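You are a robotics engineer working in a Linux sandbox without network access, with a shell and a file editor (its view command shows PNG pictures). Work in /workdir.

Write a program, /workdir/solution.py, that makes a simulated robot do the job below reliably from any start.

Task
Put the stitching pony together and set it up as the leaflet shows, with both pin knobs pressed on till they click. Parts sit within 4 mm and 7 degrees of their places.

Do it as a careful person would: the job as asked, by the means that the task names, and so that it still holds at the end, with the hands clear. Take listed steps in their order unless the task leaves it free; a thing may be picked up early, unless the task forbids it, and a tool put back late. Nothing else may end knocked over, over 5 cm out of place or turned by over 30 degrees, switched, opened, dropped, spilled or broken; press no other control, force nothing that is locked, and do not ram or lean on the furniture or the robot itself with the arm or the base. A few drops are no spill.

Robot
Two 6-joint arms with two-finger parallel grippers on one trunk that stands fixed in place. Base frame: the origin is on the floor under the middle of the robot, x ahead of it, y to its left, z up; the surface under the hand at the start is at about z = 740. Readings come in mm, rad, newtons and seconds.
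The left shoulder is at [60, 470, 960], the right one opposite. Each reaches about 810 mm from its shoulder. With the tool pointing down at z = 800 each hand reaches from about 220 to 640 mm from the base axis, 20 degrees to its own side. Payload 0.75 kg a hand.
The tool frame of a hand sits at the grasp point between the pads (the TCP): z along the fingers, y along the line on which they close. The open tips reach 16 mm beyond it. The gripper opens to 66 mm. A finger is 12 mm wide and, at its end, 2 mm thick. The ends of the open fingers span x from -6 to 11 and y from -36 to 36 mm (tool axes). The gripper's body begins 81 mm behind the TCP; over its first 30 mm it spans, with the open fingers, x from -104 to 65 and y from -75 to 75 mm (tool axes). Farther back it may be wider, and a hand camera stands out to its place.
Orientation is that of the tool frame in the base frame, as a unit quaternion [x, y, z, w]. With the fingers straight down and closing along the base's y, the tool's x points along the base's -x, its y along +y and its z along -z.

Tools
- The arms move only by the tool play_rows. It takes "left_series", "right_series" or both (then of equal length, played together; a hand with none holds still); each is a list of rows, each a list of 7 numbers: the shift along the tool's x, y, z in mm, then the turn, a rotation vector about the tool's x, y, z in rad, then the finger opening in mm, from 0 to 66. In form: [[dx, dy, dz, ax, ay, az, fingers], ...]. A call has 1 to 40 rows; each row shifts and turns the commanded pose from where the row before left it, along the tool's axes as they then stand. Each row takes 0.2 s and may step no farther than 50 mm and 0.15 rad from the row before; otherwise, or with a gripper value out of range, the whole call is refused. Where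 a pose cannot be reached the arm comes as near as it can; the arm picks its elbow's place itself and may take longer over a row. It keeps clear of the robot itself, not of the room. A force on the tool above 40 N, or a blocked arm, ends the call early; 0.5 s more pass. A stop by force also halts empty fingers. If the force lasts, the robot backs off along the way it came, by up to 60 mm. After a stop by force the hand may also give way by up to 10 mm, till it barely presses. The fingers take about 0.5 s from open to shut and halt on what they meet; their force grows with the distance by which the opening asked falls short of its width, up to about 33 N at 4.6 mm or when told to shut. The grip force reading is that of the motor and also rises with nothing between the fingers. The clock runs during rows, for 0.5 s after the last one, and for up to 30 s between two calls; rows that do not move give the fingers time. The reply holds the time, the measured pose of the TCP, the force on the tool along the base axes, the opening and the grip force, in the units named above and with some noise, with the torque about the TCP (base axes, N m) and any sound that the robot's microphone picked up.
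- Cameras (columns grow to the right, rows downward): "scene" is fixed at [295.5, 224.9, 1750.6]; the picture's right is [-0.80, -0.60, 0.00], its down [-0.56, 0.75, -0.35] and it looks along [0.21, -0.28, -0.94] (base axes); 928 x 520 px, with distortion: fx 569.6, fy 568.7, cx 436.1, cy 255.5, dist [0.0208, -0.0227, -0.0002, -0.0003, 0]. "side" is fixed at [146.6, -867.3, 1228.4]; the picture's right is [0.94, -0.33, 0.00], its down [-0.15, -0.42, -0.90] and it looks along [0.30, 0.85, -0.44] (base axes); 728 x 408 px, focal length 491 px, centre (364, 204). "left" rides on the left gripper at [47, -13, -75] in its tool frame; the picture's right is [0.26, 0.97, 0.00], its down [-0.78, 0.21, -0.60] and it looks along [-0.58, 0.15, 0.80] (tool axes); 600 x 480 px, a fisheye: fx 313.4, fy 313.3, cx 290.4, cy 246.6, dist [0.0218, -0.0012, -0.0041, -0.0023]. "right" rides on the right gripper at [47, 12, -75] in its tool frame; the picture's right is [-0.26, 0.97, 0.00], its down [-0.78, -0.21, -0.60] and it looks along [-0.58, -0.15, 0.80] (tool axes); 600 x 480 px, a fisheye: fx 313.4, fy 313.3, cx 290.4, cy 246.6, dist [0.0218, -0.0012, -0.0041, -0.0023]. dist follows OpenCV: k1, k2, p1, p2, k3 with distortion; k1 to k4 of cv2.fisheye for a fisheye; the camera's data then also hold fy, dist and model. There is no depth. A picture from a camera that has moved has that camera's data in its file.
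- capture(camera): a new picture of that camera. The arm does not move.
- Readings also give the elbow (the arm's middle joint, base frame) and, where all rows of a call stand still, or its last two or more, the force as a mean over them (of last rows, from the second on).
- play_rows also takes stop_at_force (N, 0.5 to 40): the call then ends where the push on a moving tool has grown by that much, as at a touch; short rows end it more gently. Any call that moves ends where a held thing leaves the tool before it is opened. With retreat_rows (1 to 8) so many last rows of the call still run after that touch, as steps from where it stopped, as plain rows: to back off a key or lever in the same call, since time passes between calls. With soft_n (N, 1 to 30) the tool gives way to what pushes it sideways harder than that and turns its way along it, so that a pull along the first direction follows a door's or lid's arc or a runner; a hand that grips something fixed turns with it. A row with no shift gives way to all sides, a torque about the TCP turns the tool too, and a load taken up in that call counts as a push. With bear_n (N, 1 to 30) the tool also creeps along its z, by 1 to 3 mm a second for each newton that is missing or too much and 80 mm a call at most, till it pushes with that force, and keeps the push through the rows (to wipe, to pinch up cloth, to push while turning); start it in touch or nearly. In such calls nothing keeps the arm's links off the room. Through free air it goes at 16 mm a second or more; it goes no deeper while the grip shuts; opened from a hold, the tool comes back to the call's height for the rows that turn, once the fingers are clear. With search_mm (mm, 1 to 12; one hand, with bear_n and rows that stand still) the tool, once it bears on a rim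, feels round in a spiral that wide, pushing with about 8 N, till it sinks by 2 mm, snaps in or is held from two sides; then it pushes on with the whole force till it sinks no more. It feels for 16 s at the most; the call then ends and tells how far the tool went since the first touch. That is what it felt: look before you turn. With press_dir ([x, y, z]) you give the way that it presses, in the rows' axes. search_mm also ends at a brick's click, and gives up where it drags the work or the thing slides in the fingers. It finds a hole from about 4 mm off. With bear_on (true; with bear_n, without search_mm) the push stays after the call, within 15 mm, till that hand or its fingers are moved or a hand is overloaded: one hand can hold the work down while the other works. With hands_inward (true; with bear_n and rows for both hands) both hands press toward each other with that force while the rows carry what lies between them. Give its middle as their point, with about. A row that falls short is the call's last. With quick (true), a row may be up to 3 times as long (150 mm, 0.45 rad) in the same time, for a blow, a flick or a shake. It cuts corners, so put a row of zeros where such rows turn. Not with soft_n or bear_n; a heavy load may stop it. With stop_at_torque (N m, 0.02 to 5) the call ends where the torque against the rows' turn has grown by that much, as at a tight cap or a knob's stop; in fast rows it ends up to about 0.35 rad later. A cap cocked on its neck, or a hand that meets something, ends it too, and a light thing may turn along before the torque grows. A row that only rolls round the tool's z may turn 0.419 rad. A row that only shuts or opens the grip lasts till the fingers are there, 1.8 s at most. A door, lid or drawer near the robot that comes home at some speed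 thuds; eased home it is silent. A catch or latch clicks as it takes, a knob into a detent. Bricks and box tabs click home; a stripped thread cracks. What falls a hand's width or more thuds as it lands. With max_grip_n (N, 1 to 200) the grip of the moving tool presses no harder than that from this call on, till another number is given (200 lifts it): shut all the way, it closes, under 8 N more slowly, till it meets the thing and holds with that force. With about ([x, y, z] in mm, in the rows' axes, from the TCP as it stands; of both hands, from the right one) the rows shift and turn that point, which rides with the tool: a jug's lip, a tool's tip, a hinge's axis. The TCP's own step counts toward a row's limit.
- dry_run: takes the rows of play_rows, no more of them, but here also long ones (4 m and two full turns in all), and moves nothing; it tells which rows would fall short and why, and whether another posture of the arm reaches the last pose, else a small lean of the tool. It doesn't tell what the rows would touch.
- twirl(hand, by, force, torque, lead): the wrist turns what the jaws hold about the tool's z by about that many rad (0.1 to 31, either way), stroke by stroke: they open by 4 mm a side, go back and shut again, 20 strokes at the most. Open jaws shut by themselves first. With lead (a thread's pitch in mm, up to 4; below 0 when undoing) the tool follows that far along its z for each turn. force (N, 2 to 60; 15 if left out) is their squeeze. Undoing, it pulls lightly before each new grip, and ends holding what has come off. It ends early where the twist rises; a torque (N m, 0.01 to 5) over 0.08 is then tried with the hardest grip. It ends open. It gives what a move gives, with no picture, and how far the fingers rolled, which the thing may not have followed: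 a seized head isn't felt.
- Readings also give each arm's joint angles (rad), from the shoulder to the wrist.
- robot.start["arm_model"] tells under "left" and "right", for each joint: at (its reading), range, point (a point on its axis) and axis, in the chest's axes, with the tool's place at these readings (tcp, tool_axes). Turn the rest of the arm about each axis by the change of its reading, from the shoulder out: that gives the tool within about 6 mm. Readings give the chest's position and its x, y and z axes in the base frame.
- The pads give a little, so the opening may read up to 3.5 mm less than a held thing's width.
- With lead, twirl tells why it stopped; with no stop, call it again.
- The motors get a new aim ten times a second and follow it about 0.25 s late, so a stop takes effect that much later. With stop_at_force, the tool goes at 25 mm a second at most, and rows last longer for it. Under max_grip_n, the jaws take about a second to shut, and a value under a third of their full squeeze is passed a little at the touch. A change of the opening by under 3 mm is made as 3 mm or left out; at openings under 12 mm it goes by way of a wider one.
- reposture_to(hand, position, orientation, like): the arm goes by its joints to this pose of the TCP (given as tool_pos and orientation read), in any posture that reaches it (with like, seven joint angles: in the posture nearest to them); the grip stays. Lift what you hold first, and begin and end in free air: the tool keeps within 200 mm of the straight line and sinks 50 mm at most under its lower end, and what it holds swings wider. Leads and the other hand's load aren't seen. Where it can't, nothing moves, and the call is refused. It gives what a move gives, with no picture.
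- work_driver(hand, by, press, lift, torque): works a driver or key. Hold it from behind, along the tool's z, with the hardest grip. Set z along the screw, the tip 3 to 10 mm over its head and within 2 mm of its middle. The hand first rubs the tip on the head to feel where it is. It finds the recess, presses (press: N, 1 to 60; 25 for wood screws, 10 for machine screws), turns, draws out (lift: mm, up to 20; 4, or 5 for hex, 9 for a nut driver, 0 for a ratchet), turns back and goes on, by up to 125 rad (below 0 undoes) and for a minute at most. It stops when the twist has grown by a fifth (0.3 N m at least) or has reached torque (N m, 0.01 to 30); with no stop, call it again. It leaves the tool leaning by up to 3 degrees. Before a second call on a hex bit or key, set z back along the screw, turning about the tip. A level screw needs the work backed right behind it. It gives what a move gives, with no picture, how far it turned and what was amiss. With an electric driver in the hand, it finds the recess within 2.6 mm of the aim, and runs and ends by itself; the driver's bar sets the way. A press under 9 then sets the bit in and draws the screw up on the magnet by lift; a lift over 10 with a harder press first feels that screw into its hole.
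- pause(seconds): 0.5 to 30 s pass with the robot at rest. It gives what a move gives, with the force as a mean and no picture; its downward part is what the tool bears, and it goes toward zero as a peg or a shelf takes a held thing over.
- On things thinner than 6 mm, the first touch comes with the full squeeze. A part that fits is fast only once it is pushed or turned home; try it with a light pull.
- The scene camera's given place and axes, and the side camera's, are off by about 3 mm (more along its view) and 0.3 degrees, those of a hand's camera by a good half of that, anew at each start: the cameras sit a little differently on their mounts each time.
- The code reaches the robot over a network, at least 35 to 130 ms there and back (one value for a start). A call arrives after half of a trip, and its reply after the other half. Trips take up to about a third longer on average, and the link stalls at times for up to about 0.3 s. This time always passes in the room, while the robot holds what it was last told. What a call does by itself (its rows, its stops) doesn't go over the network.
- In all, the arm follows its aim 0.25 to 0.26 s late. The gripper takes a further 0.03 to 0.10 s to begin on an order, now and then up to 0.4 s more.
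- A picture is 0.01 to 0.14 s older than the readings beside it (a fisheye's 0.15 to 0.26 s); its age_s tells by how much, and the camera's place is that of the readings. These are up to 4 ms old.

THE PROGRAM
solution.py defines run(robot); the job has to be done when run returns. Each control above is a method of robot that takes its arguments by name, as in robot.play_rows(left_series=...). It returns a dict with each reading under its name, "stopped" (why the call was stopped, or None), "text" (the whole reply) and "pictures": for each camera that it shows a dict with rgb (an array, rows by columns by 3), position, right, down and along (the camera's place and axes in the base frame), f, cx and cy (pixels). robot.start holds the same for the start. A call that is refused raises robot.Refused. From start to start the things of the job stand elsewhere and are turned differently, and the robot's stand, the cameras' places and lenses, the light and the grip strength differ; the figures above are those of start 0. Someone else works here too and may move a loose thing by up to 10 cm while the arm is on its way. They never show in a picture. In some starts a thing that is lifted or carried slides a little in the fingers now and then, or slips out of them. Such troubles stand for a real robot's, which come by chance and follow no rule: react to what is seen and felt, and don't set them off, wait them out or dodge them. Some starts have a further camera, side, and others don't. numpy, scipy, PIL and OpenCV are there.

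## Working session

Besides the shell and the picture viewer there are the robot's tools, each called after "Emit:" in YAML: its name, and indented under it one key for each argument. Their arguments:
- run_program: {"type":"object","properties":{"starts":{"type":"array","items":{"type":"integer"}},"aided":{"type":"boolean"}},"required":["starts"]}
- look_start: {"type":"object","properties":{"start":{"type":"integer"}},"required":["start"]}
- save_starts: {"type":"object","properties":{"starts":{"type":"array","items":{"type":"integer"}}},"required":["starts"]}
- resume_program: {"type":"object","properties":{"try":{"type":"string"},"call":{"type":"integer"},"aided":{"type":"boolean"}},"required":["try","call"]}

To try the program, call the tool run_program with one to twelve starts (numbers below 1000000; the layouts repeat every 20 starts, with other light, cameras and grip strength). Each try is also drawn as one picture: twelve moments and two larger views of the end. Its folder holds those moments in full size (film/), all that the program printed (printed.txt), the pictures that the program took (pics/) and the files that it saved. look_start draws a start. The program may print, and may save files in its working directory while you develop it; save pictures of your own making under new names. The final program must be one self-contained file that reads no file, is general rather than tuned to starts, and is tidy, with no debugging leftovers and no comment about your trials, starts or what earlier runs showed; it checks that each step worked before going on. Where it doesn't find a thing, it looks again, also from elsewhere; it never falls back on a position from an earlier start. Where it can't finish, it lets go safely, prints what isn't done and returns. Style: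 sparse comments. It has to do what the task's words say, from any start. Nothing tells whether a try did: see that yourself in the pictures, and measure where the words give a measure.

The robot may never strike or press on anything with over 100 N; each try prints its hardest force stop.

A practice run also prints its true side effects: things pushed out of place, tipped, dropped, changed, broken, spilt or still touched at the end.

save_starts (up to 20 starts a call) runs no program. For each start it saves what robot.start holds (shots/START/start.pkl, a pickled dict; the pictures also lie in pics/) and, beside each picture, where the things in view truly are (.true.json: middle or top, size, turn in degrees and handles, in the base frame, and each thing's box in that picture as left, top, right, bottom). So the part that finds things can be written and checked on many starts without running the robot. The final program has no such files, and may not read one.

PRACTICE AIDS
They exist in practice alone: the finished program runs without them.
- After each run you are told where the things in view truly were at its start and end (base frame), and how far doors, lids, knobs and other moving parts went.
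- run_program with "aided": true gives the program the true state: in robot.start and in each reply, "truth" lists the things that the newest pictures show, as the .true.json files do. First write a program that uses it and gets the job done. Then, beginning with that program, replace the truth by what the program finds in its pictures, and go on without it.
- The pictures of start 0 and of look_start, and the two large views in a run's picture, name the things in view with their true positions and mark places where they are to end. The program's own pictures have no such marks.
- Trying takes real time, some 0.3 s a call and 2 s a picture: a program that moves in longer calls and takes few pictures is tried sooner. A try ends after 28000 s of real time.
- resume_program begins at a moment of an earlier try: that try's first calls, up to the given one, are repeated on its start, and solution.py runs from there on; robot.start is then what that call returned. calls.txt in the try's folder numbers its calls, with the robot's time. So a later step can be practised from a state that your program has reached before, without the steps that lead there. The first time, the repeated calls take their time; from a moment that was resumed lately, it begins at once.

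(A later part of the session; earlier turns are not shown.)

```bash
cd /workdir; cat src/c_robot.py src/d_view.py src/e_fit.py
```

```text
# ---------------------------------------------------------------- the robot's build

UPPER_ARM = np.array([59.55, 0, 300])
FOREARM, HAND_LENGTH = 300., 199.7
JOINT_LOW = np.array([-2.6, -1.7, .4, -2.95, .22, -2.95])
JOINT_HIGH = np.array([2.6, 1.18, 2.9, 2.95, 2.05, 2.95])
OPEN = 66.
TIP = np.array([3.8, 0, 16.1])


def spin(axis, a):
    R = np.zeros(np.shape(a) + (3, 3))
    i, j = (axis + 1) % 3, (axis + 2) % 3
    R[..., axis, axis], R[..., i, i], R[..., j, j] = 1, np.cos(a), np.cos(a)
    R[..., j, i], R[..., i, j] = np.sin(a), -np.sin(a)
    return R


def poses(p, R):
    T = np.zeros(np.shape(R)[:-2] + (4, 4))
    T[..., :3, :3], T[..., :3, 3], T[..., 3, 3] = R, p, 1
    return T


def links(q):
    """Poses of upper arm, forearm and tool as seen from the shoulder, for any number of postures."""
    a = np.moveaxis(np.asarray(q, float), -1, 0)
    upper = spin(2, a[0]) @ spin(1, a[1])
    fore = upper @ spin(1, a[2])
    tool = fore @ spin(2, a[3]) @ spin(1, a[4]) @ spin(2, a[5])
    elbow = upper @ UPPER_ARM
    return poses(0, upper), poses(elbow, fore), poses(elbow + fore[..., 2] * FOREARM + tool[..., 2] * HAND_LENGTH, tool)


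def posture(T):
    """Joint angles for tool poses seen from the shoulder; out of reach, the elbow comes out straight."""
    x, y, z = np.moveaxis(T[..., :3, 3] - T[..., :3, 2] * HAND_LENGTH, -1, 0)
    upper, lean, r = norm(UPPER_ARM), np.arctan2(UPPER_ARM[0], UPPER_ARM[2]), np.hypot(x, y)
    bend = np.arccos(np.clip((r * r + z * z - upper ** 2 - FOREARM ** 2) / (2 * upper * FOREARM), -1, 1))
    yaw = np.arctan2(y, x)
    lift = np.arctan2(r, z) - np.arctan2(FOREARM * np.sin(bend), upper + FOREARM * np.cos(bend)) - lean
    M = spin(1, -(lift + bend + lean)) @ spin(2, -yaw) @ T[..., :3, :3]
    return np.stack([yaw, lift, bend + lean, np.arctan2(M[..., 1, 2], M[..., 0, 2]),
                     np.arccos(np.clip(M[..., 2, 2], -1, 1)), np.arctan2(M[..., 2, 1], -M[..., 2, 0])], -1)


def slack(q):
    return np.minimum(q - JOINT_LOW, JOINT_HIGH - q).min(-1)


def tool_jacobian(q):
    """Small motion of the tool, in its own axes, for each joint."""
    upper, fore, tool = links(q)
    wrist = apply(tool, -EZ * HAND_LENGTH)
    axes = np.array([EZ, upper[:3, 1], upper[:3, 1], fore[:3, 2], fore[:3, :3] @ rz(q[3])[:, 1], tool[:3, 2]])
    arms = tool[:3, 3] - np.array([np.zeros(3), np.zeros(3), fore[:3, 3], wrist, wrist, wrist])
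    return np.hstack([np.cross(axes, arms) @ tool[:3, :3], axes @ tool[:3, :3]]).T


def camera_mount(hand):
    side = 1 if hand == 'left' else -1
    along = unit([-.577, side * .1527, .8024])
    down = unit(np.cross(along, [side * .256, .9667, 0]))
    return pose((47.15, -side * 12.45, -75.4), np.c_[np.cross(down, along), down, along])


def finger(side, extra=0.):
    """One finger, grown by extra, with its pad's plane at y = 0."""
    def across(a, b):
        return side * (a - extra), side * (b + extra)
    blade = stack([(16.1 + extra, (-1.3 - extra, 9 + extra), across(.05, .55)),
                   (-46, (-23 - extra, 20.9 + extra), across(5.9, 29.6))], BLACK)
    return Shape(blade, box((-24 - extra, 27.7 + extra), across(6, 27), (-83, -44 + extra), BLACK))


FINGERS = {side: finger(side) for side in (1, -1)}
FINGER_SHADOWS = {side: finger(side, 2.) for side in (1, -1)}
PALM = Shape(box((-32, 22), 150, (-106, -81), BLACK), box((-36, 32), 76, (-225, -106), BLACK),
             box((-110, -32), 48, (-146, -98), BLACK), box((22, 65), 50, (-106, -76), BLACK), step=3)
UPPER_LINK = Shape(box((-38, 38), 80, (-60, 330), BLACK), box((0, 100), 90, (255, 340), BLACK), step=6)
FORE_LINK = Shape(box(70, 84, (-40, 325), BLACK), step=6)
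# ---------------------------------------------------------------- pictures

GAMMA = 2.
BINS = np.array([44, 44, 30])
FEATURE_LO = np.array([-.55, -1.5, -2.3])
FEATURE_HI = np.array([1.35, .95, .75])


def colour_features(rgb, grey):
    c = np.log(np.asarray(rgb, np.float32) / grey.astype(np.float32) + np.float32(.08)) - np.float32(np.log(1.08))
    return np.stack([c[..., 0] - c[..., 1], c[..., 2] - c[..., 1], c[..., 1]], -1)


def colour_table():
    """The chance of each material for every bin of the colour features."""
    axes = [FEATURE_LO[i] + (np.arange(BINS[i]) + .5) * (FEATURE_HI[i] - FEATURE_LO[i]) / BINS[i] for i in range(3)]
    grid = np.stack(np.meshgrid(*axes, indexing='ij'), -1).reshape(-1, 3)
    density = np.zeros((BENCH + 1, len(grid)))
    for mat, blobs in COLOURS.items():
        for mean, spread, slope in blobs:
            d = grid - mean
            d[:, :2] -= d[:, 2:] * slope
            density[mat] += (1 + ((d / spread) ** 2).sum(1) / 10) ** -6.5 / np.prod(spread) / len(blobs)
    return (density / (density.sum(0) + .15)).astype(np.float32)


COLOUR_TABLE = colour_table()


class View:
    """One picture with its lens and, for each pixel, the chance of each material."""

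    def __init__(self, name, picture, grey=None):
        self.name, self.lens, self.nominal = name, Lens(picture), camera_pose(picture)
        self.rgb = np.ascontiguousarray(picture['rgb'])
        self.image = cv2.GaussianBlur(self.rgb.astype(np.float32), (0, 0), .6)
        self.grey = self._bench_grey(grey)
        bins = (colour_features(self.image, self.grey) - FEATURE_LO) * (BINS / (FEATURE_HI - FEATURE_LO))
        bins = np.clip(bins.astype(np.int32), 0, BINS - 1)
        self.bins = ((bins[..., 0] * BINS[1] + bins[..., 1]) * BINS[2] + bins[..., 2]).astype(np.uint16)

    def _bench_grey(self, known):
        spots = np.stack(np.meshgrid(np.arange(270, 700, 9.), np.arange(-450, 240, 9.), [TABLE]), -1).reshape(-1, 3)
        uv = self.lens.project(apply(inv(self.nominal), spots))
        uv = uv[self.lens.sees(uv)].astype(int)
        uv = uv[np.unique(uv // 6, axis=0, return_index=True)[1]]
        for c in (self.image[uv[:, 1], uv[:, 0]], self.image[::8, ::8].reshape(-1, 3)):
            c = c[(c.max(1) < 1.45 * c.min(1)) & (c.min(1) > 35)]
            if len(c) > 60:
                c = c[c[:, 1] > .62 * np.percentile(c[:, 1], 85)]
                tint = c / c[:, 1:2]
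                return np.median(c[norm(tint - np.median(tint, 0)) <= np.median(norm(tint - np.median(tint, 0)))], 0)
            if known is not None:
                return known
        return np.full(3, 140.)

    def chance(self, mat, uv=None):
        if uv is None:
            return COLOUR_TABLE[mat][self.bins]
        u = np.clip(np.rint(uv[..., 0]).astype(int), 0, self.lens.size[0] - 1)
        v = np.clip(np.rint(uv[..., 1]).astype(int), 0, self.lens.size[1] - 1)
        return COLOUR_TABLE[mat, self.bins[v, u]]

    def find_edges(self, uv, normal, mat, spread):
        """Offset (px) along each normal to the likeliest edge, and its strength; mat is what lies behind it or -1."""
        reach = min(2.5 * spread.max() + 4, 40)
        step = .5 if reach < 12 else 1.
        s = np.arange(-np.ceil(reach), np.ceil(reach) + .1, step)
        line = (uv[:, None] + s[:, None] * normal[:, None]).astype(np.float32)
        side = (normal[:, None, ::-1] * [1, -1]).astype(np.float32)
        profile = sum(cv2.remap(self.image, line + k * side, None, cv2.INTER_LINEAR, borderMode=cv2.BORDER_REPLICATE)
                      for k in np.float32([-1, 0, 1])) / 3
        n = int(1 / step)
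        rise = np.zeros(profile.shape[:2], np.float32)
        rise[:, n:-n] = norm(profile[:, 2 * n:] - profile[:, :-2 * n])
        strength = rise / (.25 * self.grey.mean() + .75 * cv2.blur(profile.mean(2), (4 * n + 1, 1)))
        peak = np.zeros(rise.shape, bool)
        peak[:, 1:-1] = (rise[:, 1:-1] >= rise[:, :-2]) & (rise[:, 1:-1] > rise[:, 2:])
        m = 3 * n
        filled = cv2.blur(self.chance(np.maximum(mat, 0)[:, None], line), (m | 1, 1))
        drop = np.zeros_like(filled)
        k = m // 2 + n
        drop[:, k:-k] = filled[:, :-2 * k] - filled[:, 2 * k:]
        floor = np.clip(.5 / spread ** 2, .02, .25)[:, None]
        fits = np.where(mat[:, None] < 0, 1, floor + (1 - floor) * np.clip(drop, 0, 1))
        score = peak * np.sqrt(np.minimum(strength, 1.)) * fits * np.exp(-.5 * (s / spread[:, None]) ** 2)
        best, rows = np.clip(score.argmax(1), 1, len(s) - 2), np.arange(len(uv))
        near = np.clip(best[:, None] + np.arange(-2 * n, 2 * n + 1), 0, len(s) - 1)
        light = np.diff(profile[rows[:, None], near] ** GAMMA, axis=1)
        change = np.maximum((light * light[:, 2 * n - 1:2 * n + 1].sum(1)[:, None]).sum(2), 0) ** 2 + 1e-9
        offset = s[best] + step * (change @ (np.arange(-2 * n, 2 * n) + .5)) / change.sum(1)
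        found = peak[rows, best] & (np.abs(offset) < 2.5 * spread + 1)
        return offset, strength[rows, best] * found, drop[rows, best] * found


class Outline:
    """The edge points of one body that a camera can see."""

    def __init__(self, view, camera, bodies, k, spacing=3., blockers=()):
        shape, T = bodies[k]
        to_camera = inv(camera) @ T
        eye = inv(to_camera)[:3, 3]
        sight = shape.points - eye
        rng = norm(sight)
        sight /= rng[:, None]
        f1, f2 = (shape.n1 * sight).sum(1), (shape.n2 * sight).sum(1)
        across = np.cross(shape.tangent, sight)
        keep = np.where(shape.smooth, (f1 * f2 < 0) & ~shape.hollow,
                        (shape.outward * sight).sum(1) < (shape.sharpness + .1) * norm(across))
        keep &= shape.rank * spacing < shape.gap * norm(across) * view.lens.f[0] / rng
        i = np.flatnonzero(keep)
        P = apply(to_camera, shape.points[i])
        i = i[view.lens.sees(view.lens.project(P), 5) & (P[:, 2] > 10)]
        self.body, self.total = k, len(i)
        self.index, self.mat, self.crease = i, np.zeros(0, int), np.zeros(0)
        self.points = self.tangent = np.zeros((0, 3))
        if not len(i):
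            return
        across = unit(across[i] * np.where((across[i] * shape.outward[i]).sum(1) < 0, -1, 1)[:, None])
        pixel = (rng[i] / view.lens.f[0])[:, None]
        spots = np.vstack([shape.points[i] + a * pixel * across for a in (0, -1.2, 2)])
        depth, who, mat = (a.reshape(3, -1) for a in cast(bodies, camera[:3, 3], unit(spots - eye) @ T[:3, :3].T))
        seen = (depth[0] > rng[i] - .8) & ~((who[1:] != k) & (depth[1:] < rng[i] - 3)).any(0) & (who[1] == k)
        self.total = int((seen | (who[1] != k) & (who[1] >= 0)).sum())
        if len(blockers):
            seen &= (cast(blockers, camera[:3, 3], sight[i] @ T[:3, :3].T)[0] > rng[i])
        behind = np.where((mat[1] != mat[2]) & (mat[1] != STEEL), mat[1], -1)
        sharp = (who[2] != k) | (np.abs(np.minimum(depth[2], 1e4) - depth[1]) > 8 * pixel[:, 0]) | (mat[1] != mat[2])
        self.index, self.mat = i[seen], behind[seen]
        self.crease = np.where(sharp, 90, shape.crease[i])[seen]
        self.points = shape.points[self.index]
        self.tangent = np.cross(sight[i], across)[seen]

    def project(self, lens, to_camera):
        """Pixels, outward normals, and how each pixel moves along its normal with the point in the camera frame."""
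        P = apply(to_camera, self.points)
        uv = lens.project(P)
        J = np.stack([(lens.project(P + .05 * e) - uv) / .05 for e in np.eye(3)], -1)
        along = unit((J @ (self.tangent @ to_camera[:3, :3].T)[:, :, None])[..., 0])
        normal = along[:, ::-1] * [1, -1]
        return uv, normal, (normal[:, None] @ J)[:, 0], P
# ---------------------------------------------------------------- fitting shapes to pictures

RNG = np.random.default_rng(1)


def spread_of(T, shift, turn, centre=np.zeros(3), axes=np.eye(3)):
    """Covariance, in T's own axes, of shifts and of turns about a point of it, both given along outer axes."""
    A = adjoint(pose(centre, T[:3, :3].T @ axes))
    return A @ np.diag(np.r_[np.broadcast_to(shift, 3), np.broadcast_to(turn, 3) * DEG] ** 2 + 1e-12) @ A.T


def silhouette(view, camera, shape, T, mask, value):
    for piece in shape.pieces:
        if piece.mat is not None:
            ends = piece.verts[np.array(piece.edges)[:, :2]]
            P = (ends[:, 0] + np.linspace(0, 1, 7)[:, None, None] * (ends[:, 1] - ends[:, 0])).reshape(-1, 3)
            P = apply(inv(camera) @ T, P)
            P = P[P[:, 2] > .25 * norm(P)]
            if len(P) > 2:
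                cv2.fillConvexPoly(mask, cv2.convexHull(np.int32(np.rint(view.lens.project(P)))), value)


class Evidence:
    """How well each pixel of a shot speaks for a kind, leaving out what other bodies account for."""

    def __init__(self, shot, kind, others, blur=.8):
        self.shot, self.kind = shot, kind
        width, height = shot.lens.size
        taken = np.zeros((height, width), np.uint8)
        bodies = [(shape, T, 1 + np.isin(shape.mats, kind.mats).any()) for shape, T in others + shot.blockers]
        for shape, T, value in sorted(bodies, key=lambda b: b[2]):
            silhouette(shot, shot.pose, shape, T, taken, int(value))
        taken = cv2.dilate(taken, np.ones((3, 3), np.uint8))
        self.maps = np.zeros((len(kind.mats), height, width), np.float32)
        for i, mat in enumerate(kind.mats):
            E = 2 * shot.chance(mat) - 1
            E = np.where(taken == 2, np.minimum(E, 0) * .3, np.where(taken == 1, np.maximum(E, .25 * E), E))
            self.maps[i] = cv2.GaussianBlur(E * shot.lens.field, (0, 0), blur)

    def at(self, P, layer=0):
        uv = np.rint(self.shot.lens.project(P)).astype(np.int32)
        width, height = self.shot.lens.size
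        return self.maps[layer, np.clip(uv[..., 1], 0, height - 1), np.clip(uv[..., 0], 0, width - 1)]

    def votes(self, spots):
        P = apply(inv(self.shot.pose), spots).astype(np.float32)
        return self.at(P, np.arange(len(self.maps))[:, None]).max(0)

    def _sample(self, Ts, count):
        """Evidence at points of the surface, and of a grown copy of it, each with the area that it shows."""
        shape = self.kind.shape
        X = (inv(self.shot.pose) @ Ts).astype(np.float32)
        turn, shift = X[:, :3, :3].transpose(0, 2, 1), X[:, None, :3, 3]
        face, normal = shape.face[:count], shape.face_normal[:count]
        layer = np.searchsorted(self.kind.mats, shape.face_mat[:count])
        grown = 1 + max(9, shape.radius / 4) / (shape.hi - shape.lo)
        P = np.float32(face) @ turn + shift
        area = np.maximum(-(P * (np.float32(normal) @ turn)).sum(-1) / norm(P), 0) * np.float32(shape.area / count)
        rim = np.float32(shape.middle + (face - shape.middle) * grown) @ turn + shift
        return self.at(P, layer), area, self.at(rim, layer), area * np.float32(grown.prod() * norm(normal / grown))

    def score(self, Ts, count=150):
        """For many poses: the area (mm^2) that agrees in colour, less that of a rim around it."""
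        inner, area, outer, grown = self._sample(Ts, count)
        return 1.6 * (inner * area).sum(1) - .6 * (outer * grown).sum(1)

    def fill(self, T):
        inner, area, outer, grown = self._sample(T[None], 400)
        return np.array([(inner * area).sum(), (np.abs(inner) * area).sum(),
                         (outer * grown).sum() - (inner * area).sum(), grown.sum() - area.sum()])

    def worth(self, T):
        pixel = norm(apply(T, self.kind.shape.middle) - self.shot.pose[:3, 3]) / self.shot.lens.f[0]
        return self.fill(T)[0] / pixel ** .7


def scatter(Ts, cov, scale):
    values, vectors = np.linalg.eigh(cov)
    d = (RNG.normal(size=(len(Ts), 6)) * np.sqrt(np.maximum(values, 0))) @ vectors.T * scale
    return Ts @ poses(d[:, :3], Rotation.from_rotvec(d[:, 3:]).as_matrix())


def shake(Ts, middle, shift, turn, scale):
    """Random shifts and turns about the middle, along the room's axes."""
    R = Rotation.from_rotvec(RNG.normal(size=(len(Ts), 3)) * turn * scale).as_matrix() @ Ts[:, :3, :3]
    centre = Ts[:, :3, :3] @ middle + Ts[:, :3, 3] + RNG.normal(size=(len(Ts), 3)) * shift * scale
    return poses(centre - R @ middle, R)


def climb(score, Ts, vary, rounds=10, brood=16):
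    """Improves each pose by random trials of shrinking size; returns them best first."""
    Ts, best = Ts.copy(), score(Ts)
    for k in range(rounds):
        trials = vary(np.repeat(Ts, brood, 0), .12 ** (k / rounds) * RNG.uniform(.2, 1, (len(Ts) * brood, 1)))
        marks = score(trials).reshape(len(Ts), brood)
        better = marks.max(1) > best
        Ts[better] = trials.reshape(len(Ts), brood, 4, 4)[np.arange(len(Ts)), marks.argmax(1)][better]
        best = np.maximum(best, marks.max(1))
    order = np.argsort(-best)
    return Ts[order], best[order]


class Fit:
    """A shape drawn onto the edges in some shots, from a first guess, under a prior about T."""

    def __init__(self, shape, T, cov, shots, others, guess=None, reach=None):
        self.T = T if guess is None else guess
        stiffness = np.linalg.inv(cov)
        search = cov if reach is None else reach
        outlines, widest, drawn_at = [], 9., None
        for _ in range(9):
            if drawn_at is None or widest > 2.5:
                bodies, drawn_at = others + [(shape, self.T)], self.T
                outlines = [Outline(s, s.pose, bodies, len(others), 3.5, s.blockers) for s in shots]
            settled = widest < 1.2
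            H, g, widest = self._measure(shots, outlines, search)
            if not self.points:
                break
            step = np.linalg.solve(H + stiffness, g - stiffness @ between(T, self.T))
            self.T, self.H, self.g = nudge(self.T, step), H, g - H @ step
            if settled:
                break
            search = search * min(.3, (5 / widest) ** 2)
        self.share = self.hits / max(self.points, 1)
        self.whole = self.points / max(sum(o.total for o in outlines), 1)

    def _measure(self, shots, outlines, search):
        H, g, widest = np.zeros((6, 6)), np.zeros(6), 0.
        self.points = self.hits = self.inner_hits = 0
        for shot, outline in zip(shots, outlines):
            if len(outline.index) < 4:
                continue
            X = inv(shot.pose) @ self.T
            uv, normal, G, P = outline.project(shot.lens, X)
            G = G @ X[:3, :3]
            J = np.c_[G, np.cross(outline.points, G)]
            spread = np.sqrt(np.minimum(((J @ search) * J).sum(1), 150) + .8)
            offset, strength, drop = shot.find_edges(uv, normal, outline.mat, spread)
            rim = outline.crease >= 90
            good = (strength > .08) & (outline.crease >= 40) & ((outline.mat < 0) | (drop > .15))
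            weight = good * np.minimum(strength / .3, 1) ** 2 / (1 + (offset / (.8 * spread)) ** 2) ** 2 / .4
            near = good * np.minimum(strength / .2, 1) * np.exp(-.5 * (offset / 1.) ** 2)
            self.points, self.hits = self.points + rim.sum(), self.hits + near[rim].sum()
            self.inner_hits += near[~rim].sum()
            widest = max(widest, np.percentile(spread, 80))
            # Blur and shadow move all rims in or out alike, and no model is exact: both cap what one shot can tell.
            J = np.c_[J, rim]
            h, b = J.T @ (J * weight[:, None]), J.T @ (weight * offset)
            h[6, 6] += 1 / .35 ** 2
            h, b = h[:6, :6] - np.outer(h[:6, 6], h[6, :6]) / h[6, 6], b[:6] - h[:6, 6] * b[6] / h[6, 6]
            centre = outline.points.mean(0)
            pixel, size = norm(P).mean() / shot.lens.f[0], norm(outline.points - centre).mean() + 1
            across = np.hypot(.12, .25 * pixel)
            floor = spread_of(X, [across, across, 2.5 * across], np.hypot(.05, across / size / DEG), centre,
                              turn_onto(EZ, P.mean(0)))
            damp = np.linalg.inv(np.eye(6) + h @ floor)
            H, g = H + damp @ h, g + damp @ b
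        return (H + H.T) / 2, g, widest
```

```bash
cd /workdir; cat src/f_world.py src/g_find.py src/h_arm.py src/z_main.py
```

```text
# ---------------------------------------------------------------- the estimate of the whole scene

class Frame:
    """A pose relative to a parent frame; its error is six entries of the world's covariance."""

    def __init__(self, world, T, parent=None, shift=0., turn=0.):
        self.world, self.T, self.parent = world, T, parent
        self.slot = slice(6 * len(world.frames), 6 * len(world.frames) + 6)
        world.frames.append(self)
        world.cov = np.pad(world.cov, (0, 6))
        self.forget(spread_of(pose(), shift, turn))

    @property
    def pose(self):
        return self.T if self.parent is None else self.parent.pose @ self.T

    def own_jacobian(self):
        return np.eye(6)

    def step(self, d):
        self.T = nudge(self.T, d)

    def jacobian(self, relative_to=None):
        J = np.zeros((6, len(self.world.cov))) if self.parent is None else adjoint(inv(self.T)) @ self.parent.jacobian()
        J[:, self.slot] = self.own_jacobian()
        if relative_to is not None:
            J -= adjoint(inv(self.pose) @ relative_to.pose) @ relative_to.jacobian()
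        return J

    def doubt(self, relative_to=None):
        J = self.jacobian(relative_to)
        return J @ self.world.cov @ J.T + 1e-10 * np.eye(6)

    def forget(self, cov):
        self.world.cov[self.slot], self.world.cov[:, self.slot] = 0, 0
        self.world.cov[self.slot, self.slot] = cov

    def loosen(self, cov):
        self.world.cov[self.slot, self.slot] += cov

    def attach(self, parent):
        A = np.eye(len(self.world.cov))
        A[self.slot] = self.jacobian(parent)
        self.T, self.parent = self.pose if parent is None else inv(parent.pose) @ self.pose, parent
        self.world.cov = A @ self.world.cov @ A.T


class Joints(Frame):
    """The tool as the joints give it; its error lies in the joints' zeros."""

    def __init__(self, world, shoulder):
        self.q, self.zeros = np.zeros(6), np.zeros(6)
        super().__init__(world, pose(), shoulder)

    def own_jacobian(self):
        return tool_jacobian(self.q + self.zeros)

    def step(self, d):
        self.zeros = self.zeros + d
        self.T = links(self.q + self.zeros)[2]


class Limb:
    """Where one arm and its camera truly are."""

    def __init__(self, world, hand, shoulder):
        self.hand, self.width = hand, OPEN
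        self.shoulder = Frame(world, pose(shoulder))
        self.joints = Joints(world, self.shoulder)
        self.tool = Frame(world, pose(), self.joints)
        self.camera = Frame(world, camera_mount(hand), self.tool, (1.2, 1.2, 2.4), .14)
        self.forget()

    def forget(self):
        self.shoulder.forget(spread_of(pose(), (4, 4, 1.5), (.4, .4, .05)))
        self.joints.forget(np.diag((np.array([1, .8, .8, 2.5, 2, 2.5]) * DEG) ** 2))

    def read(self, q, width):
        moved = np.abs(q - self.joints.q).max()
        self.joints.q, self.width = q, width
        self.joints.step(np.zeros(6))
        if moved > .12:
            self.tool.T = pose()
            self.tool.forget(spread_of(pose(), .3, .08))
            self.joints.loosen(np.eye(6) * (.004 * DEG) ** 2)
        else:
            self.tool.loosen(spread_of(pose(), .03 + 1.5 * moved, .01 + .4 * moved))

    def solids(self, own_camera=False):
        tool = self.tool.pose
        fingers = [(FINGER_SHADOWS[side], tool @ pose((0, side * self.width / 2, 0))) for side in (1, -1)]
        upper, fore, _ = links(self.joints.q + self.joints.zeros)
        rest = [(PALM, tool), (FORE_LINK, self.shoulder.T @ fore), (UPPER_LINK, self.shoulder.T @ upper)]
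        return fingers if own_camera else fingers + rest


class Thing(Frame):
    def __init__(self, world, kind):
        super().__init__(world, pose())
        self.kind, self.shape, self.found, self.seated = kind, kind.shape, False, False
        self.fit, self.sightings = None, 0

    def put(self, T, parent=None, shift=4., turn=5.):
        """Sets it down at T, relative to the parent; flat on the table, it can only slide and spin."""
        self.T, self.parent, self.found = T, parent, True
        rest = self.lying(T) if parent is None else None
        if rest is None:
            self.forget(spread_of(T, shift, turn, self.shape.middle))
        else:
            self.T = rest
            self.forget(spread_of(rest, (shift, shift, .3), (.2, .2, turn), self.shape.middle))

    def lying(self, T):
        return resting(self.kind, T)


def resting(kind, T, height=3., tilt=3.5):
    """The pose flat on the table that is next to T, if there is one."""
    middle = kind.shape.middle
    ups = np.array([S[:3, :3] @ U[2, :3] for U in kind.rests for S in kind.alike])
    up = ups[(ups @ T[2, :3]).argmax()]
    if kind.turned and abs(up[2]) < .99:
        up = np.r_[unit(T[2, :2]) * norm(up[:2]), up[2]]
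    R = turn_onto(T[:3, :3] @ up, EZ) @ T[:3, :3]
    flat = pose(apply(T, middle) - R @ middle, R)
    lift = TABLE - apply(flat, kind.shape.hull)[:, 2].min() + (kind.shape.lo[2] if up[2] > .99 else 0)
    return shifted(flat, EZ * lift) if abs(lift) < height and up @ T[2, :3] > np.cos(tilt * DEG) else None


class Shot(View):
    """A picture together with the state of the robot when it was taken."""

    def __init__(self, world, name, picture):
        super().__init__(name, picture, world.greys.get(name))
        world.greys[name] = self.grey
        if name not in world.cameras:
            world.cameras[name] = Frame(world, self.nominal, None, (3.5, 3.5, 6), .4)
        self.camera = world.cameras[name]
        self.readings = {hand: (limb.joints.q, limb.width) for hand, limb in world.limbs.items()}
        self.refresh(world)

    def refresh(self, world):
        self.pose = self.camera.pose
        self.blockers = [solid for hand, limb in world.limbs.items() for solid in limb.solids(hand == self.name)]


class World:
    def __init__(self, shoulders):
        self.frames, self.cov, self.greys, self.things = [], np.zeros((0, 0)), {}, []
        self.limbs = {hand: Limb(self, hand, shoulders[hand]) for hand in HANDS}
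        self.cameras = {hand: limb.camera for hand, limb in self.limbs.items()}

    def add(self, kind):
        self.things.append(Thing(self, kind))
        return self.things[-1]

    def bodies(self, without=()):
        return [(t.shape, t.pose) for t in self.things if t.found and t not in without]

    def correct(self, frame, reference, X, H, g=np.zeros(6)):
        """Takes in that the frame was measured at X from the reference, with information H and gradient g there."""
        taken = np.zeros(len(self.cov))
        for _ in range(3):
            J = frame.jacobian(reference)
            gain = self.cov @ J.T @ np.linalg.inv(np.eye(6) + H @ J @ self.cov @ J.T)
            now = frame.pose if reference is None else inv(reference.pose) @ frame.pose
            change = gain @ (g + H @ (between(now, X) + J @ taken)) - taken
            taken += change
            for f in self.frames:
                f.step(change[f.slot])
            if np.abs(change).max() < .2:
                break
        self.cov -= gain @ H @ J @ self.cov
        self.cov = (self.cov + self.cov.T) / 2

    def track(self, shot, thing, extra=0.):
        """Fits one thing in a shot and, if it is where it may be, takes that in."""
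        shot.refresh(self)
        shape, T, cov = thing.shape, thing.pose, thing.doubt(shot.camera) + extra
        others = self.bodies([thing])
        eye = apply(inv(T), shot.pose[:3, 3])
        P = shape.face[:60]
        P = P[shot.lens.sees(shot.lens.project(apply(inv(shot.pose) @ T, P)))]
        if len(P) < 6:
            return None
        pixel = norm(P - eye).mean() / shot.lens.f[0]
        levers = np.array([np.c_[np.eye(3), -skew(p)] - 0 for p in P[::6]])
        sight = unit(P[::6] - eye)[:, :, None]
        levers -= sight * (sight.transpose(0, 2, 1) @ levers)
        blur = np.sqrt(np.einsum('nij,jk,nik->n', levers, cov, levers).max()) / pixel
        guess = reach = None
        if blur > 5 and STEEL not in thing.kind.mats:
            evidence, stiffness = Evidence(shot, thing.kind, others, 1 + blur / 12), np.linalg.inv(cov)

            def score(Ts):
                D = inv(T) @ Ts
                d = np.c_[D[:, :3, 3], Rotation.from_matrix(D[:, :3, :3]).as_rotvec()]
                return evidence.score(Ts, 400) - shape.area / 1500 * ((d @ stiffness) * d).sum(1)
            trials = scatter(np.tile(T, (300, 1, 1)), cov, 1.2)
            guess = climb(score, trials[np.argsort(-score(trials))[:3]], lambda Ts, s: scatter(Ts, cov, .8 * s), 12)[0][0]
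            reach = cov * (4 / blur) ** 2
        fit = Fit(shape, T, cov, [shot], others, guess, reach)
        if fit.points < 8:
            return None
        d = between(T, fit.T)
        fit.surprise = np.sqrt(d @ np.linalg.solve(cov, d))
        fit.good = fit.share > .42 and fit.hits > 6 and fit.surprise < 5.5
        if fit.good:
            thing.loosen(extra)
            self.correct(thing, shot.camera, inv(shot.pose) @ fit.T, fit.H, fit.g)
            shot.refresh(self)
        return fit

    def fit_fingers(self, shot):
        """Finds how the camera sits on the hand from the open fingers in its picture."""
        limb = self.limbs[shot.name]
        blades = Shape(*[Piece(FINGERS[s].pieces[0].verts + (0, s * limb.width / 2, 0), BLACK) for s in (1, -1)])
        blades.rank[blades.points[:, 2] < -28] = np.inf
        shot.refresh(self)
        shot.blockers = []
        fit = Fit(blades, limb.tool.pose, limb.tool.doubt(limb.camera), [shot], [])
        if fit.share > .4:
            self.correct(limb.tool, limb.camera, inv(shot.pose) @ fit.T, fit.H, fit.g)
        shot.refresh(self)
        return fit
# ---------------------------------------------------------------- finding things

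FIELD_LO, FIELD_HI = np.array([215., -640.]), np.array([900., 680.])
CUBE_TURNS = Rotation.create_group('O').as_matrix()


def distinct(kind, Ts, count, gap, turn=np.inf):
    """The numbers of the first poses that differ from all before them."""
    middles, keep = Ts[:, :3, :3] @ kind.shape.middle + Ts[:, :3, 3], []
    for k in range(len(Ts)):
        near = [j for j in keep if norm(middles[j] - middles[k]) < gap]
        if all(turn < 4 and kind.apart(Ts[j], Ts[k])[1] > turn for j in near):
            keep.append(k)
            if len(keep) == count:
                break
    return keep


class Search:
    """Looks for one more thing of a kind in some shots."""

    def __init__(self, kind, shots, others):
        self.kind, self.shape, self.shots, self.others = kind, kind.shape, shots, others
        self.evidence = [Evidence(shot, kind, others) for shot in shots]
        self.corners = self.shape.hull[::1 + len(self.shape.hull) // 40]
        self.count = int(np.clip(self.shape.area / 90, 130, 700))

    def score(self, Ts, count, evidence=None):
        evidence = evidence or self.evidence
        sunk = TABLE - (Ts[:, 2, :3] @ self.corners.T).min(1) - Ts[:, 2, 3]
        return sum(e.score(Ts, count) for e in evidence) - np.maximum(sunk - 1, 0) * self.shape.area * len(evidence) / 100

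    def showing(self, T, count):
        """The evidence of those shots that show most of a thing at T."""
        marks = np.array([e.worth(T) for e in self.evidence])
        return [self.evidence[k] for k in np.argsort(-marks)[:count] if marks[k] > 0]

    def guesses(self, flat, near=None, reach=np.inf, count=8):
        shape, size = self.shape, self.shape.radius
        step = np.clip(size / 8, 4, 14)
        rests = self.kind.rests[:1] if self.kind.fixture else self.kind.rests
        levels = np.unique([np.round(apply(T, shape.centre)[2] / 8) * 8 for T in rests]) if flat else [15, 35, 60, 90]
        lo, hi = (FIELD_LO, FIELD_HI) if near is None else (near[:2] - reach, near[:2] + reach)
        spots = grid(np.arange(lo[0], hi[0], step), np.arange(lo[1], hi[1], step), TABLE + np.array(levels))
        votes = sum(e.votes(spots) for e in self.evidence)
        cell = np.unique((spots[:, :2] // max(size, 25)), axis=0, return_inverse=True)[1].ravel()
        weight = np.maximum(votes - .2, 0) ** 3
        weight /= np.bincount(cell, weight)[cell] ** .6 + 1e-9
        if not weight.any():
            return np.zeros((0, 4, 4))
        n = 1500 if flat else 2500
        spots = spots[RNG.choice(len(spots), n, p=weight / weight.sum())]
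        if flat:
            Ts = poses(0, spin(2, RNG.uniform(0, 2 * np.pi, n))) @ np.array(rests)[RNG.integers(len(rests), size=n)]
        else:
            Ts = poses(0, Rotation.from_quat(RNG.normal(size=(n, 4))).as_matrix())
        anchor = (shape.face[RNG.integers(len(shape.face), size=n)] + shape.centre) / 2
        shift = spots - (Ts[:, :3, :3] @ anchor[:, :, None])[..., 0] - Ts[:, :3, 3]
        Ts[:, :3, 3] += np.c_[shift[:, :2], np.full(n, TABLE)] if flat else shift
        Ts = Ts[np.argsort(-self.score(Ts, self.count // 3))[:500]]
        return Ts[distinct(self.kind, Ts, count, max(size * .7, 20), np.inf if flat else 1.)]

    def improve(self, Ts, flat, scale=1., evidence=None):
        shift, turn = np.array([1, 1, not flat]) * self.shape.radius / 5, np.array([not flat, not flat, 1.5]) * .25
        return climb(lambda Us: self.score(Us, self.count, evidence), Ts,
                     lambda Us, s: shake(Us, self.shape.middle, shift, turn, s * scale), 8, 12)

    def lookalikes(self, T):
        """T, and T turned in the ways that leave its outline much the same."""
        size = self.shape.hi - self.shape.lo
        Ts = np.array([T] + [T @ self.kind.about_middle(R) for R in CUBE_TURNS
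                             if np.abs(np.log(np.abs(R) @ size / size)).max() < .6])
        Ts = Ts[distinct(self.kind, Ts, 24, 1e3, .5)]
        return Ts[Ts[:, 2, 2] > .9] if self.kind.fixture else Ts

    def settle(self, T, views=4):
        """The best fit among the poses that look like T, flat on the table or not."""
        evidence = self.showing(T, views)
        if not evidence:
            return None
        shots, middle = [e.shot for e in evidence], self.shape.middle
        Ts = self.lookalikes(T)
        flat = np.array([U for U in (resting(self.kind, U, 12, 25) for U in Ts) if U is not None])
        options = list(zip(*self.improve(flat, True, .4, evidence))) if len(flat) else []
        if self.kind.leans or not len(flat):
            options += [(U, mark * .97) for U, mark in zip(*self.improve(Ts, False, .4, evidence))]
        options.sort(key=lambda option: -option[1])
        best = None
        for U, mark in options[:8]:
            if mark < options[0][1] - .3 * abs(options[0][1]):
                break
            for _ in range(2):
                rest = resting(self.kind, U)
                U = U if rest is None else rest
                shift, turn = 2 + self.shape.radius / 30, 1 + 150 / self.shape.radius
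                cov = spread_of(U, shift, turn, middle) if rest is None else spread_of(
                    U, (shift, shift, .4), (.3, .3, turn), middle)
                fit = Fit(self.shape, U, cov, shots, self.others)
                U = fit.T
                if rest is not None or resting(self.kind, U) is None:
                    break
            fit.mark = (fit.hits + .5 * fit.inner_hits - .4 * fit.points) * (.93 if rest is None else 1)
            if best is None or fit.mark > best.mark:
                best = fit
        best.fill, best.rim = (sum(e.fill(best.T) for e in evidence) @ np.array([[1, 0], [0, 0], [0, 1], [0, 0]]) /
                               (sum(e.fill(best.T) for e in evidence)[[1, 3]] + 1e-6))
        return best

    def find(self, near=None, reach=np.inf, anyhow=False):
        """Fits of the likeliest places, best first."""
        options = []
        for flat in (True, False) if self.kind.leans or anyhow else (True,):
            Ts = self.guesses(flat, near, reach)
            if len(Ts):
                options += zip(*self.improve(Ts, flat))
        options = sorted((option for option in options if option[1] > 0), key=lambda option: -option[1])
        if not options:
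            return []
        Ts = np.array([T for T, mark in options if mark > .25 * options[0][1]])
        fits = [self.settle(T) for T in Ts[distinct(self.kind, Ts, 3, self.shape.radius * .5)]]
        return sorted((fit for fit in fits if fit is not None and fit.points > 10), key=lambda fit: -fit.share)


def find_leaflets(shots, others):
    """Poses of the leaflets that stand behind the work, from the pale border of their paper."""
    t = np.linspace(.04, .96, 14)[:, None]
    low, high, half = np.array([0, 0, 3.]), np.array([147, 0, 263.]), EY * 210
    slope = unit(high - low)
    border = np.vstack([low + half * (2 * t - 1), high + half * (2 * t - 1), low + (high - low) * t + half,
                        low + (high - low) * t - half])
    inward = np.repeat([slope, -slope, -EY, EY], len(t), 0)
    spots = np.float32([border + 4 * inward, border - 5 * inward])
    weight = np.repeat([2, .5, 1, 1], len(t))

    def score(Ts, evidence):
        marks = 0
        for e in evidence:
            X = np.float32(inv(e.shot.pose) @ Ts)
            inside, outside = e.at(spots[:, None] @ X[:, :3, :3].transpose(0, 2, 1) + X[:, None, :3, 3])
            marks = marks + (np.minimum(inside, .6) - outside) * (inside * outside != 0) @ weight
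        return marks

    coarse, fine = ([Evidence(shot, LEAFLET, others, blur) for shot in shots] for blur in (2., .8))
    places = grid(np.arange(600, 940, 9), np.arange(-1000, 1000, 30), np.arange(-24, 25, 4) * DEG)
    Ts = poses(places * [1, 1, 0] + EZ * TABLE, spin(2, places[:, 2]))
    Ts = Ts[np.argsort(-score(Ts, coarse[:3]))[:800]]
    Ts, marks = climb(lambda Us: score(Us, fine), Ts[distinct(LEAFLET, Ts, 40, 40)],
                      lambda Us, s: shake(Us, low, np.array([8, 30, 0]), EZ * .05, s))
    found = []
    for k in distinct(LEAFLET, Ts, 3, 400):
        fit = Fit(LEAFLET.shape, Ts[k], spread_of(Ts[k], (3, 3, 1), (.2, .5, 1)), shots, others)
        fit.mark = marks[k]
        found.append(fit)
    return found
# ---------------------------------------------------------------- moving the arms

class Trouble(Exception):
    """A step did not go as planned."""


class Arm:
    def __init__(self, rig, hand):
        self.rig, self.hand, self.limb = rig, hand, rig.world.limbs[hand]
        self.sign = np.array([-1, 1, 1, -1, 1, -1]) if hand == 'left' else np.ones(6)
        self.origin = self.limb.shoulder.T[:3, 3].copy()
        self.opening, self.aim, self.held = OPEN, None, None

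    @property
    def q(self):
        return self.limb.joints.q

    def read(self, reply):
        """The angle readings are coarse; the tool's position reading sharpens them."""
        q = np.delete(reply[self.hand + '_joint angles'], 2) * self.sign
        T = pose(reply[self.hand + '_tool_pos'] - self.origin,
                 Rotation.from_quat(reply[self.hand + '_orientation']).as_matrix())
        weight = np.repeat([1 / .05, 1 / .0008], 3)
        A = tool_jacobian(q) * weight[:, None]
        q = q + np.linalg.solve(A.T @ A + np.eye(6) / .0006 ** 2, A.T @ (between(links(q)[2], T) * weight))
        self.limb.read(q, reply[self.hand + '_gripper_width'])
        self.force = np.array(reply[self.hand + '_contact_force'])

    def posture(self, T):
        """The joint readings at which the tool truly stands at T."""
        return posture(inv(self.limb.shoulder.T) @ T) - self.limb.joints.zeros

    def tool_at(self, q):
        return self.limb.shoulder.T @ links(q + self.limb.joints.zeros)[2]

    def synchronise(self):
        """Makes the commanded pose a known one again."""
        self.aim = self.q.copy()
        T = links(self.aim)[2]
        try:
            self.rig.take(self.rig.robot.reposture_to(
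                hand=self.hand, position=(T[:3, 3] + self.origin).tolist(),
                orientation=Rotation.from_matrix(T[:3, :3]).as_quat().tolist(),
                like=np.insert(self.aim * self.sign, 2, 0).tolist()))
        except self.rig.robot.Refused:
            pass

    def play(self, aims, still=0, **options):
        """One row for each of the postures; gives the reason if the robot stopped early."""
        aims = list(aims) + [aims[-1] if len(aims) else self.aim] * still
        for first in range(0, len(aims), 40):
            Ts = links([self.aim] + aims[first:first + 40])[2]
            rows = [[*between(A, B).tolist(), float(self.opening)] for A, B in zip(Ts, Ts[1:])]
            reply = self.rig.take(self.rig.robot.play_rows(**{self.hand + '_series': rows}, **options))
            self.aim = np.array(aims[first:first + 40][-1])
            if reply['stopped']:
                self.aim = self.q.copy()
                return reply['stopped']
        return None

    def travel(self, corners, pace=1., still=1, **options):
        """Along straight lines in joint space, easing in and out."""
        corners = np.array([self.aim] + list(corners))
        fine = np.vstack([np.linspace(a, b, 30, endpoint=False) for a, b in zip(corners, corners[1:])] + [corners[-1]])
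        Ts = links(fine)[2]
        turn = np.arccos(np.clip(((Ts[1:, :3, :3] * Ts[:-1, :3, :3]).sum((1, 2)) - 1) / 2, -1, 1))
        effort = np.max([norm(np.diff(Ts[:, :3, 3], axis=0)) / 45, turn / .14, np.abs(np.diff(fine, axis=0)).max(1) / .2], 0)
        way = np.r_[0, np.cumsum(effort + 1e-9)] / pace
        count = int(np.ceil(way[-1] + 1.6))
        speed = np.minimum(np.minimum(np.arange(1, count + 1), np.arange(count, 0, -1) - .4) / 1.8, 1)
        marks = np.cumsum(speed) / speed.sum() * way[-1]
        return self.play(np.array([np.interp(marks, way, column) for column in fine.T]).T, still, **options)

    def gazes(self, target, eyes, rolls):
        """Tool poses, by eye and roll, that show the target in the clear upper middle of the hand's picture."""
        mount = self.limb.camera.T
        gaze = turn_onto(mount[:3, :3] @ unit([0, -.3, 1]), EZ)
        way = unit(target - np.atleast_2d(eyes))
        facing = spin(2, np.arctan2(way[:, 1], way[:, 0])) @ spin(1, np.arccos(way[:, 2]))
        R = facing[:, None] @ spin(2, rolls) @ gaze
        return poses(np.atleast_2d(eyes)[:, None] - R @ mount[:3, 3], R)


class Rig:
    """The robot, with the estimate of the world that its readings and pictures feed."""

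    def __init__(self, robot):
        self.robot, start = robot, robot.start
        chest = np.round(start['chest position'])
        self.world = World({hand: chest + start['arm_model'][hand]['point'][1] for hand in HANDS})
        self.arms = {hand: Arm(self, hand) for hand in HANDS}
        self.fixed_cameras = [name for name in start['pictures'] if name not in HANDS]
        self.take(start)

    def take(self, reply):
        for arm in self.arms.values():
            arm.read(reply)
        return reply

    def shoot(self, name):
        return Shot(self.world, name, self.robot.capture(camera=name)['pictures'][name])
PARK = {'left': np.array([.3, -.6, 1.9, 0, 1.5, 0]), 'right': np.array([-.3, -.6, 1.9, 0, 1.5, 0])}
SURVEY = [((390, 130, 1070), (480, 0), -40), ((320, 120, 1050), (340, 40), 0), ((400, 340, 1060), (430, 300), -90),
          ((520, 230, 1070), (630, 110), 20), ((520, 430, 1040), (500, 170), -120), ((280, 340, 1020), (500, 150), -20)]


def run(robot):
    import pickle
    print = lambda *a: None
    rig = Rig(robot)
    log = []
    real = robot.capture
    def snap(name):
        pic = robot.capture(camera=name)['pictures'][name]
        log.append((name, pic, {h: (a.q.copy(), a.limb.width) for h, a in rig.arms.items()}))
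    for arm in rig.arms.values():
        print(arm.q)
        arm.synchronise()
        print(arm.q - arm.aim)
    for hand in ('right', 'left'):
        arm = rig.arms[hand]
        up = arm.posture(shifted(arm.limb.tool.pose, EZ * max(0, 1010 - arm.limb.tool.pose[2, 3])))
        print(arm.travel([up, PARK[hand]], still=2), (arm.q - arm.aim) * 1000, arm.limb.tool.pose[:3, 3])
    for name in rig.fixed_cameras:
        snap(name)
    for hand, arm in rig.arms.items():
        side = np.array([1, 1 if hand == 'left' else -1, 1])
        for eye, target, heading in SURVEY:
            Ts = arm.gazes(np.r_[target, TABLE] * side, eye * side, np.arange(36) * np.pi / 18)[0]
            q = arm.posture(Ts)
            k = np.argmax(-Ts[:, :3, 0] @ (rz(heading * DEG)[:, 0] * side) - 10 * (slack(q) < 0))
            before = arm.aim.copy()
            print(hand, slack(q[k]).round(2), q[k].round(2), Ts[k, :3, 3].round(), arm.travel([q[k]], still=2), np.sign(q[k] - before), ((arm.q - arm.aim) * 1000).round())
            snap(hand)
        arm.travel([PARK[hand]], still=2)
    snap('scene')
    pickle.dump(log, open('log.pkl', 'wb'))
```

```bash
cd /workdir; cat dev/sv.py dev/t1.py dev/P.py dev/build.py; ls runs; ls start0/pics; nproc; free -m
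```

```text
from P import *
import pickle, glob, json, time
SH={'left':np.array([60.,470,960]),'right':np.array([60.,-470,960])}
def load(s): return pickle.load(open(glob.glob(f'/workdir/runs/01[01]_start{s}/log.pkl')[0],'rb'))
def truth(s): return json.load(open(f'/workdir/shots/{s % 20}/pics/000_scene.true.json'))['things']
def shots(s, W=None):
    W = W or World(SH); out=[]
    for name,pic,rd in load(s):
        for h,(q,w) in rd.items(): W.limbs[h].read(q,w)
        out.append(Shot(W,name,pic))
    return W,out
def draw(shot, bodies, scale=1., blockers=False, label=None, colours=None):
    im=cv2.resize(shot.rgb[:,:,::-1],None,fx=scale,fy=scale,interpolation=cv2.INTER_CUBIC)
    for k in range(len(bodies)):
        o=Outline(shot,shot.pose,bodies,k,3/scale,shot.blockers)
        if len(o.index):
            for u,v in (shot.lens.project(apply(inv(shot.pose)@bodies[k][1],o.points))+.5)*scale-.5: cv2.circle(im,(int(u*16),int(v*16)),11,colours[k] if colours else (255,255,0),-1,cv2.LINE_AA,4)
    if blockers:
        m=np.zeros(shot.rgb.shape[:2],np.uint8)
        for sh,T in shot.blockers: silhouette(shot,shot.pose,sh,T,m,1)
        m=cv2.resize(m,im.shape[1::-1],interpolation=cv2.INTER_NEAREST); im[cv2.morphologyEx(m,cv2.MORPH_GRADIENT,np.ones((2,2),np.uint8))>0]=(0,255,255)
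    if label is not None: cv2.putText(im,str(label),(5,20),0,.7,(0,255,255),2)
    return im
def sheet(ims,cols,fn,size=None):
    h=max(i.shape[0] for i in ims); w=max(i.shape[1] for i in ims)
    if size: w,h=size; ims=[cv2.resize(i,None,fx=min(w/i.shape[1],h/i.shape[0]),fy=min(w/i.shape[1],h/i.shape[0]),interpolation=cv2.INTER_AREA)[:h,:w] for i in ims]
    ims=[np.pad(i,((0,h-i.shape[0]),(0,w-i.shape[1]),(0,0))) for i in ims]
    while len(ims)%cols: ims.append(ims[0]*0)
    cv2.imwrite(fn,np.vstack([np.hstack(ims[i:i+cols]) for i in range(0,len(ims),cols)]))
from sv import *
import sys
ims=[]
for s in map(int,sys.argv[1:]):
    W,S=shots(s); fixed=S[:2]; out=[]; t=time.time()
    for kind in (BASE,RACK,TRAY):
        th=W.add(kind); F=Search(kind,fixed,W.bodies()).find()
        out+=[kind.name,*[(f.T[:2,3].round().astype(int).tolist(),round(np.arctan2(f.T[1,0],f.T[0,0])/DEG),f'{f.share:.2f} {f.fill:.2f} {f.rim:.2f}') for f in F[:1]]]
        if F: th.put(F[0].T)
    print(s,truth(s)[0]['centre'][:2],truth(s)[0]['yaw'],*out)
    F=find_leaflets(fixed,W.bodies()); print('   ',round(time.time()-t,1),[(f.T[:2,3].round().astype(int).tolist(),round(np.arctan2(f.T[1,0],f.T[0,0])/DEG),f'{f.share:.2f} {f.points} {f.mark:.0f}') for f in F])
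    for f in F: W.add(LEAFLET).put(f.T)
    ims+=[draw(v,W.bodies()) for v in fixed]
sheet(ims[:12],4,'../v/a.png',(500,290))
import glob as _g
for _f in sorted(_g.glob('/workdir/src/[a-z]_*.py')): exec(compile(open(_f).read(), _f, 'exec'))
np.set_printoptions(suppress=True, precision=2, linewidth=200)
import glob,sys
def source(): return '\n\n'.join(open(f).read().rstrip('\n')+'\n' for f in sorted(glob.glob('/workdir/src/[a-z]_*.py')))
if __name__=='__main__': open('/workdir/solution.py','w').write(source())
002_start0
003_start0
004_start8
005_start8
006_start8
007_start8
008_start0
008_start12
008_start2
009_start0
010_start0
010_start1
010_start2
010_start3
010_start4
010_start5
010_start6
010_start7
010_start8
010_start9
011_start10
011_start11
011_start12
011_start13
011_start14
011_start15
011_start16
011_start17
011_start18
011_start19
000_left.json
000_left.png
000_right.json
000_right.png
000_scene.json
000_scene.png
000_side.json
000_side.png
2
               total        used        free      shared  buff/cache   available
Mem:            3984         260        3818          13          58        3723
Swap:              0           0           0
```

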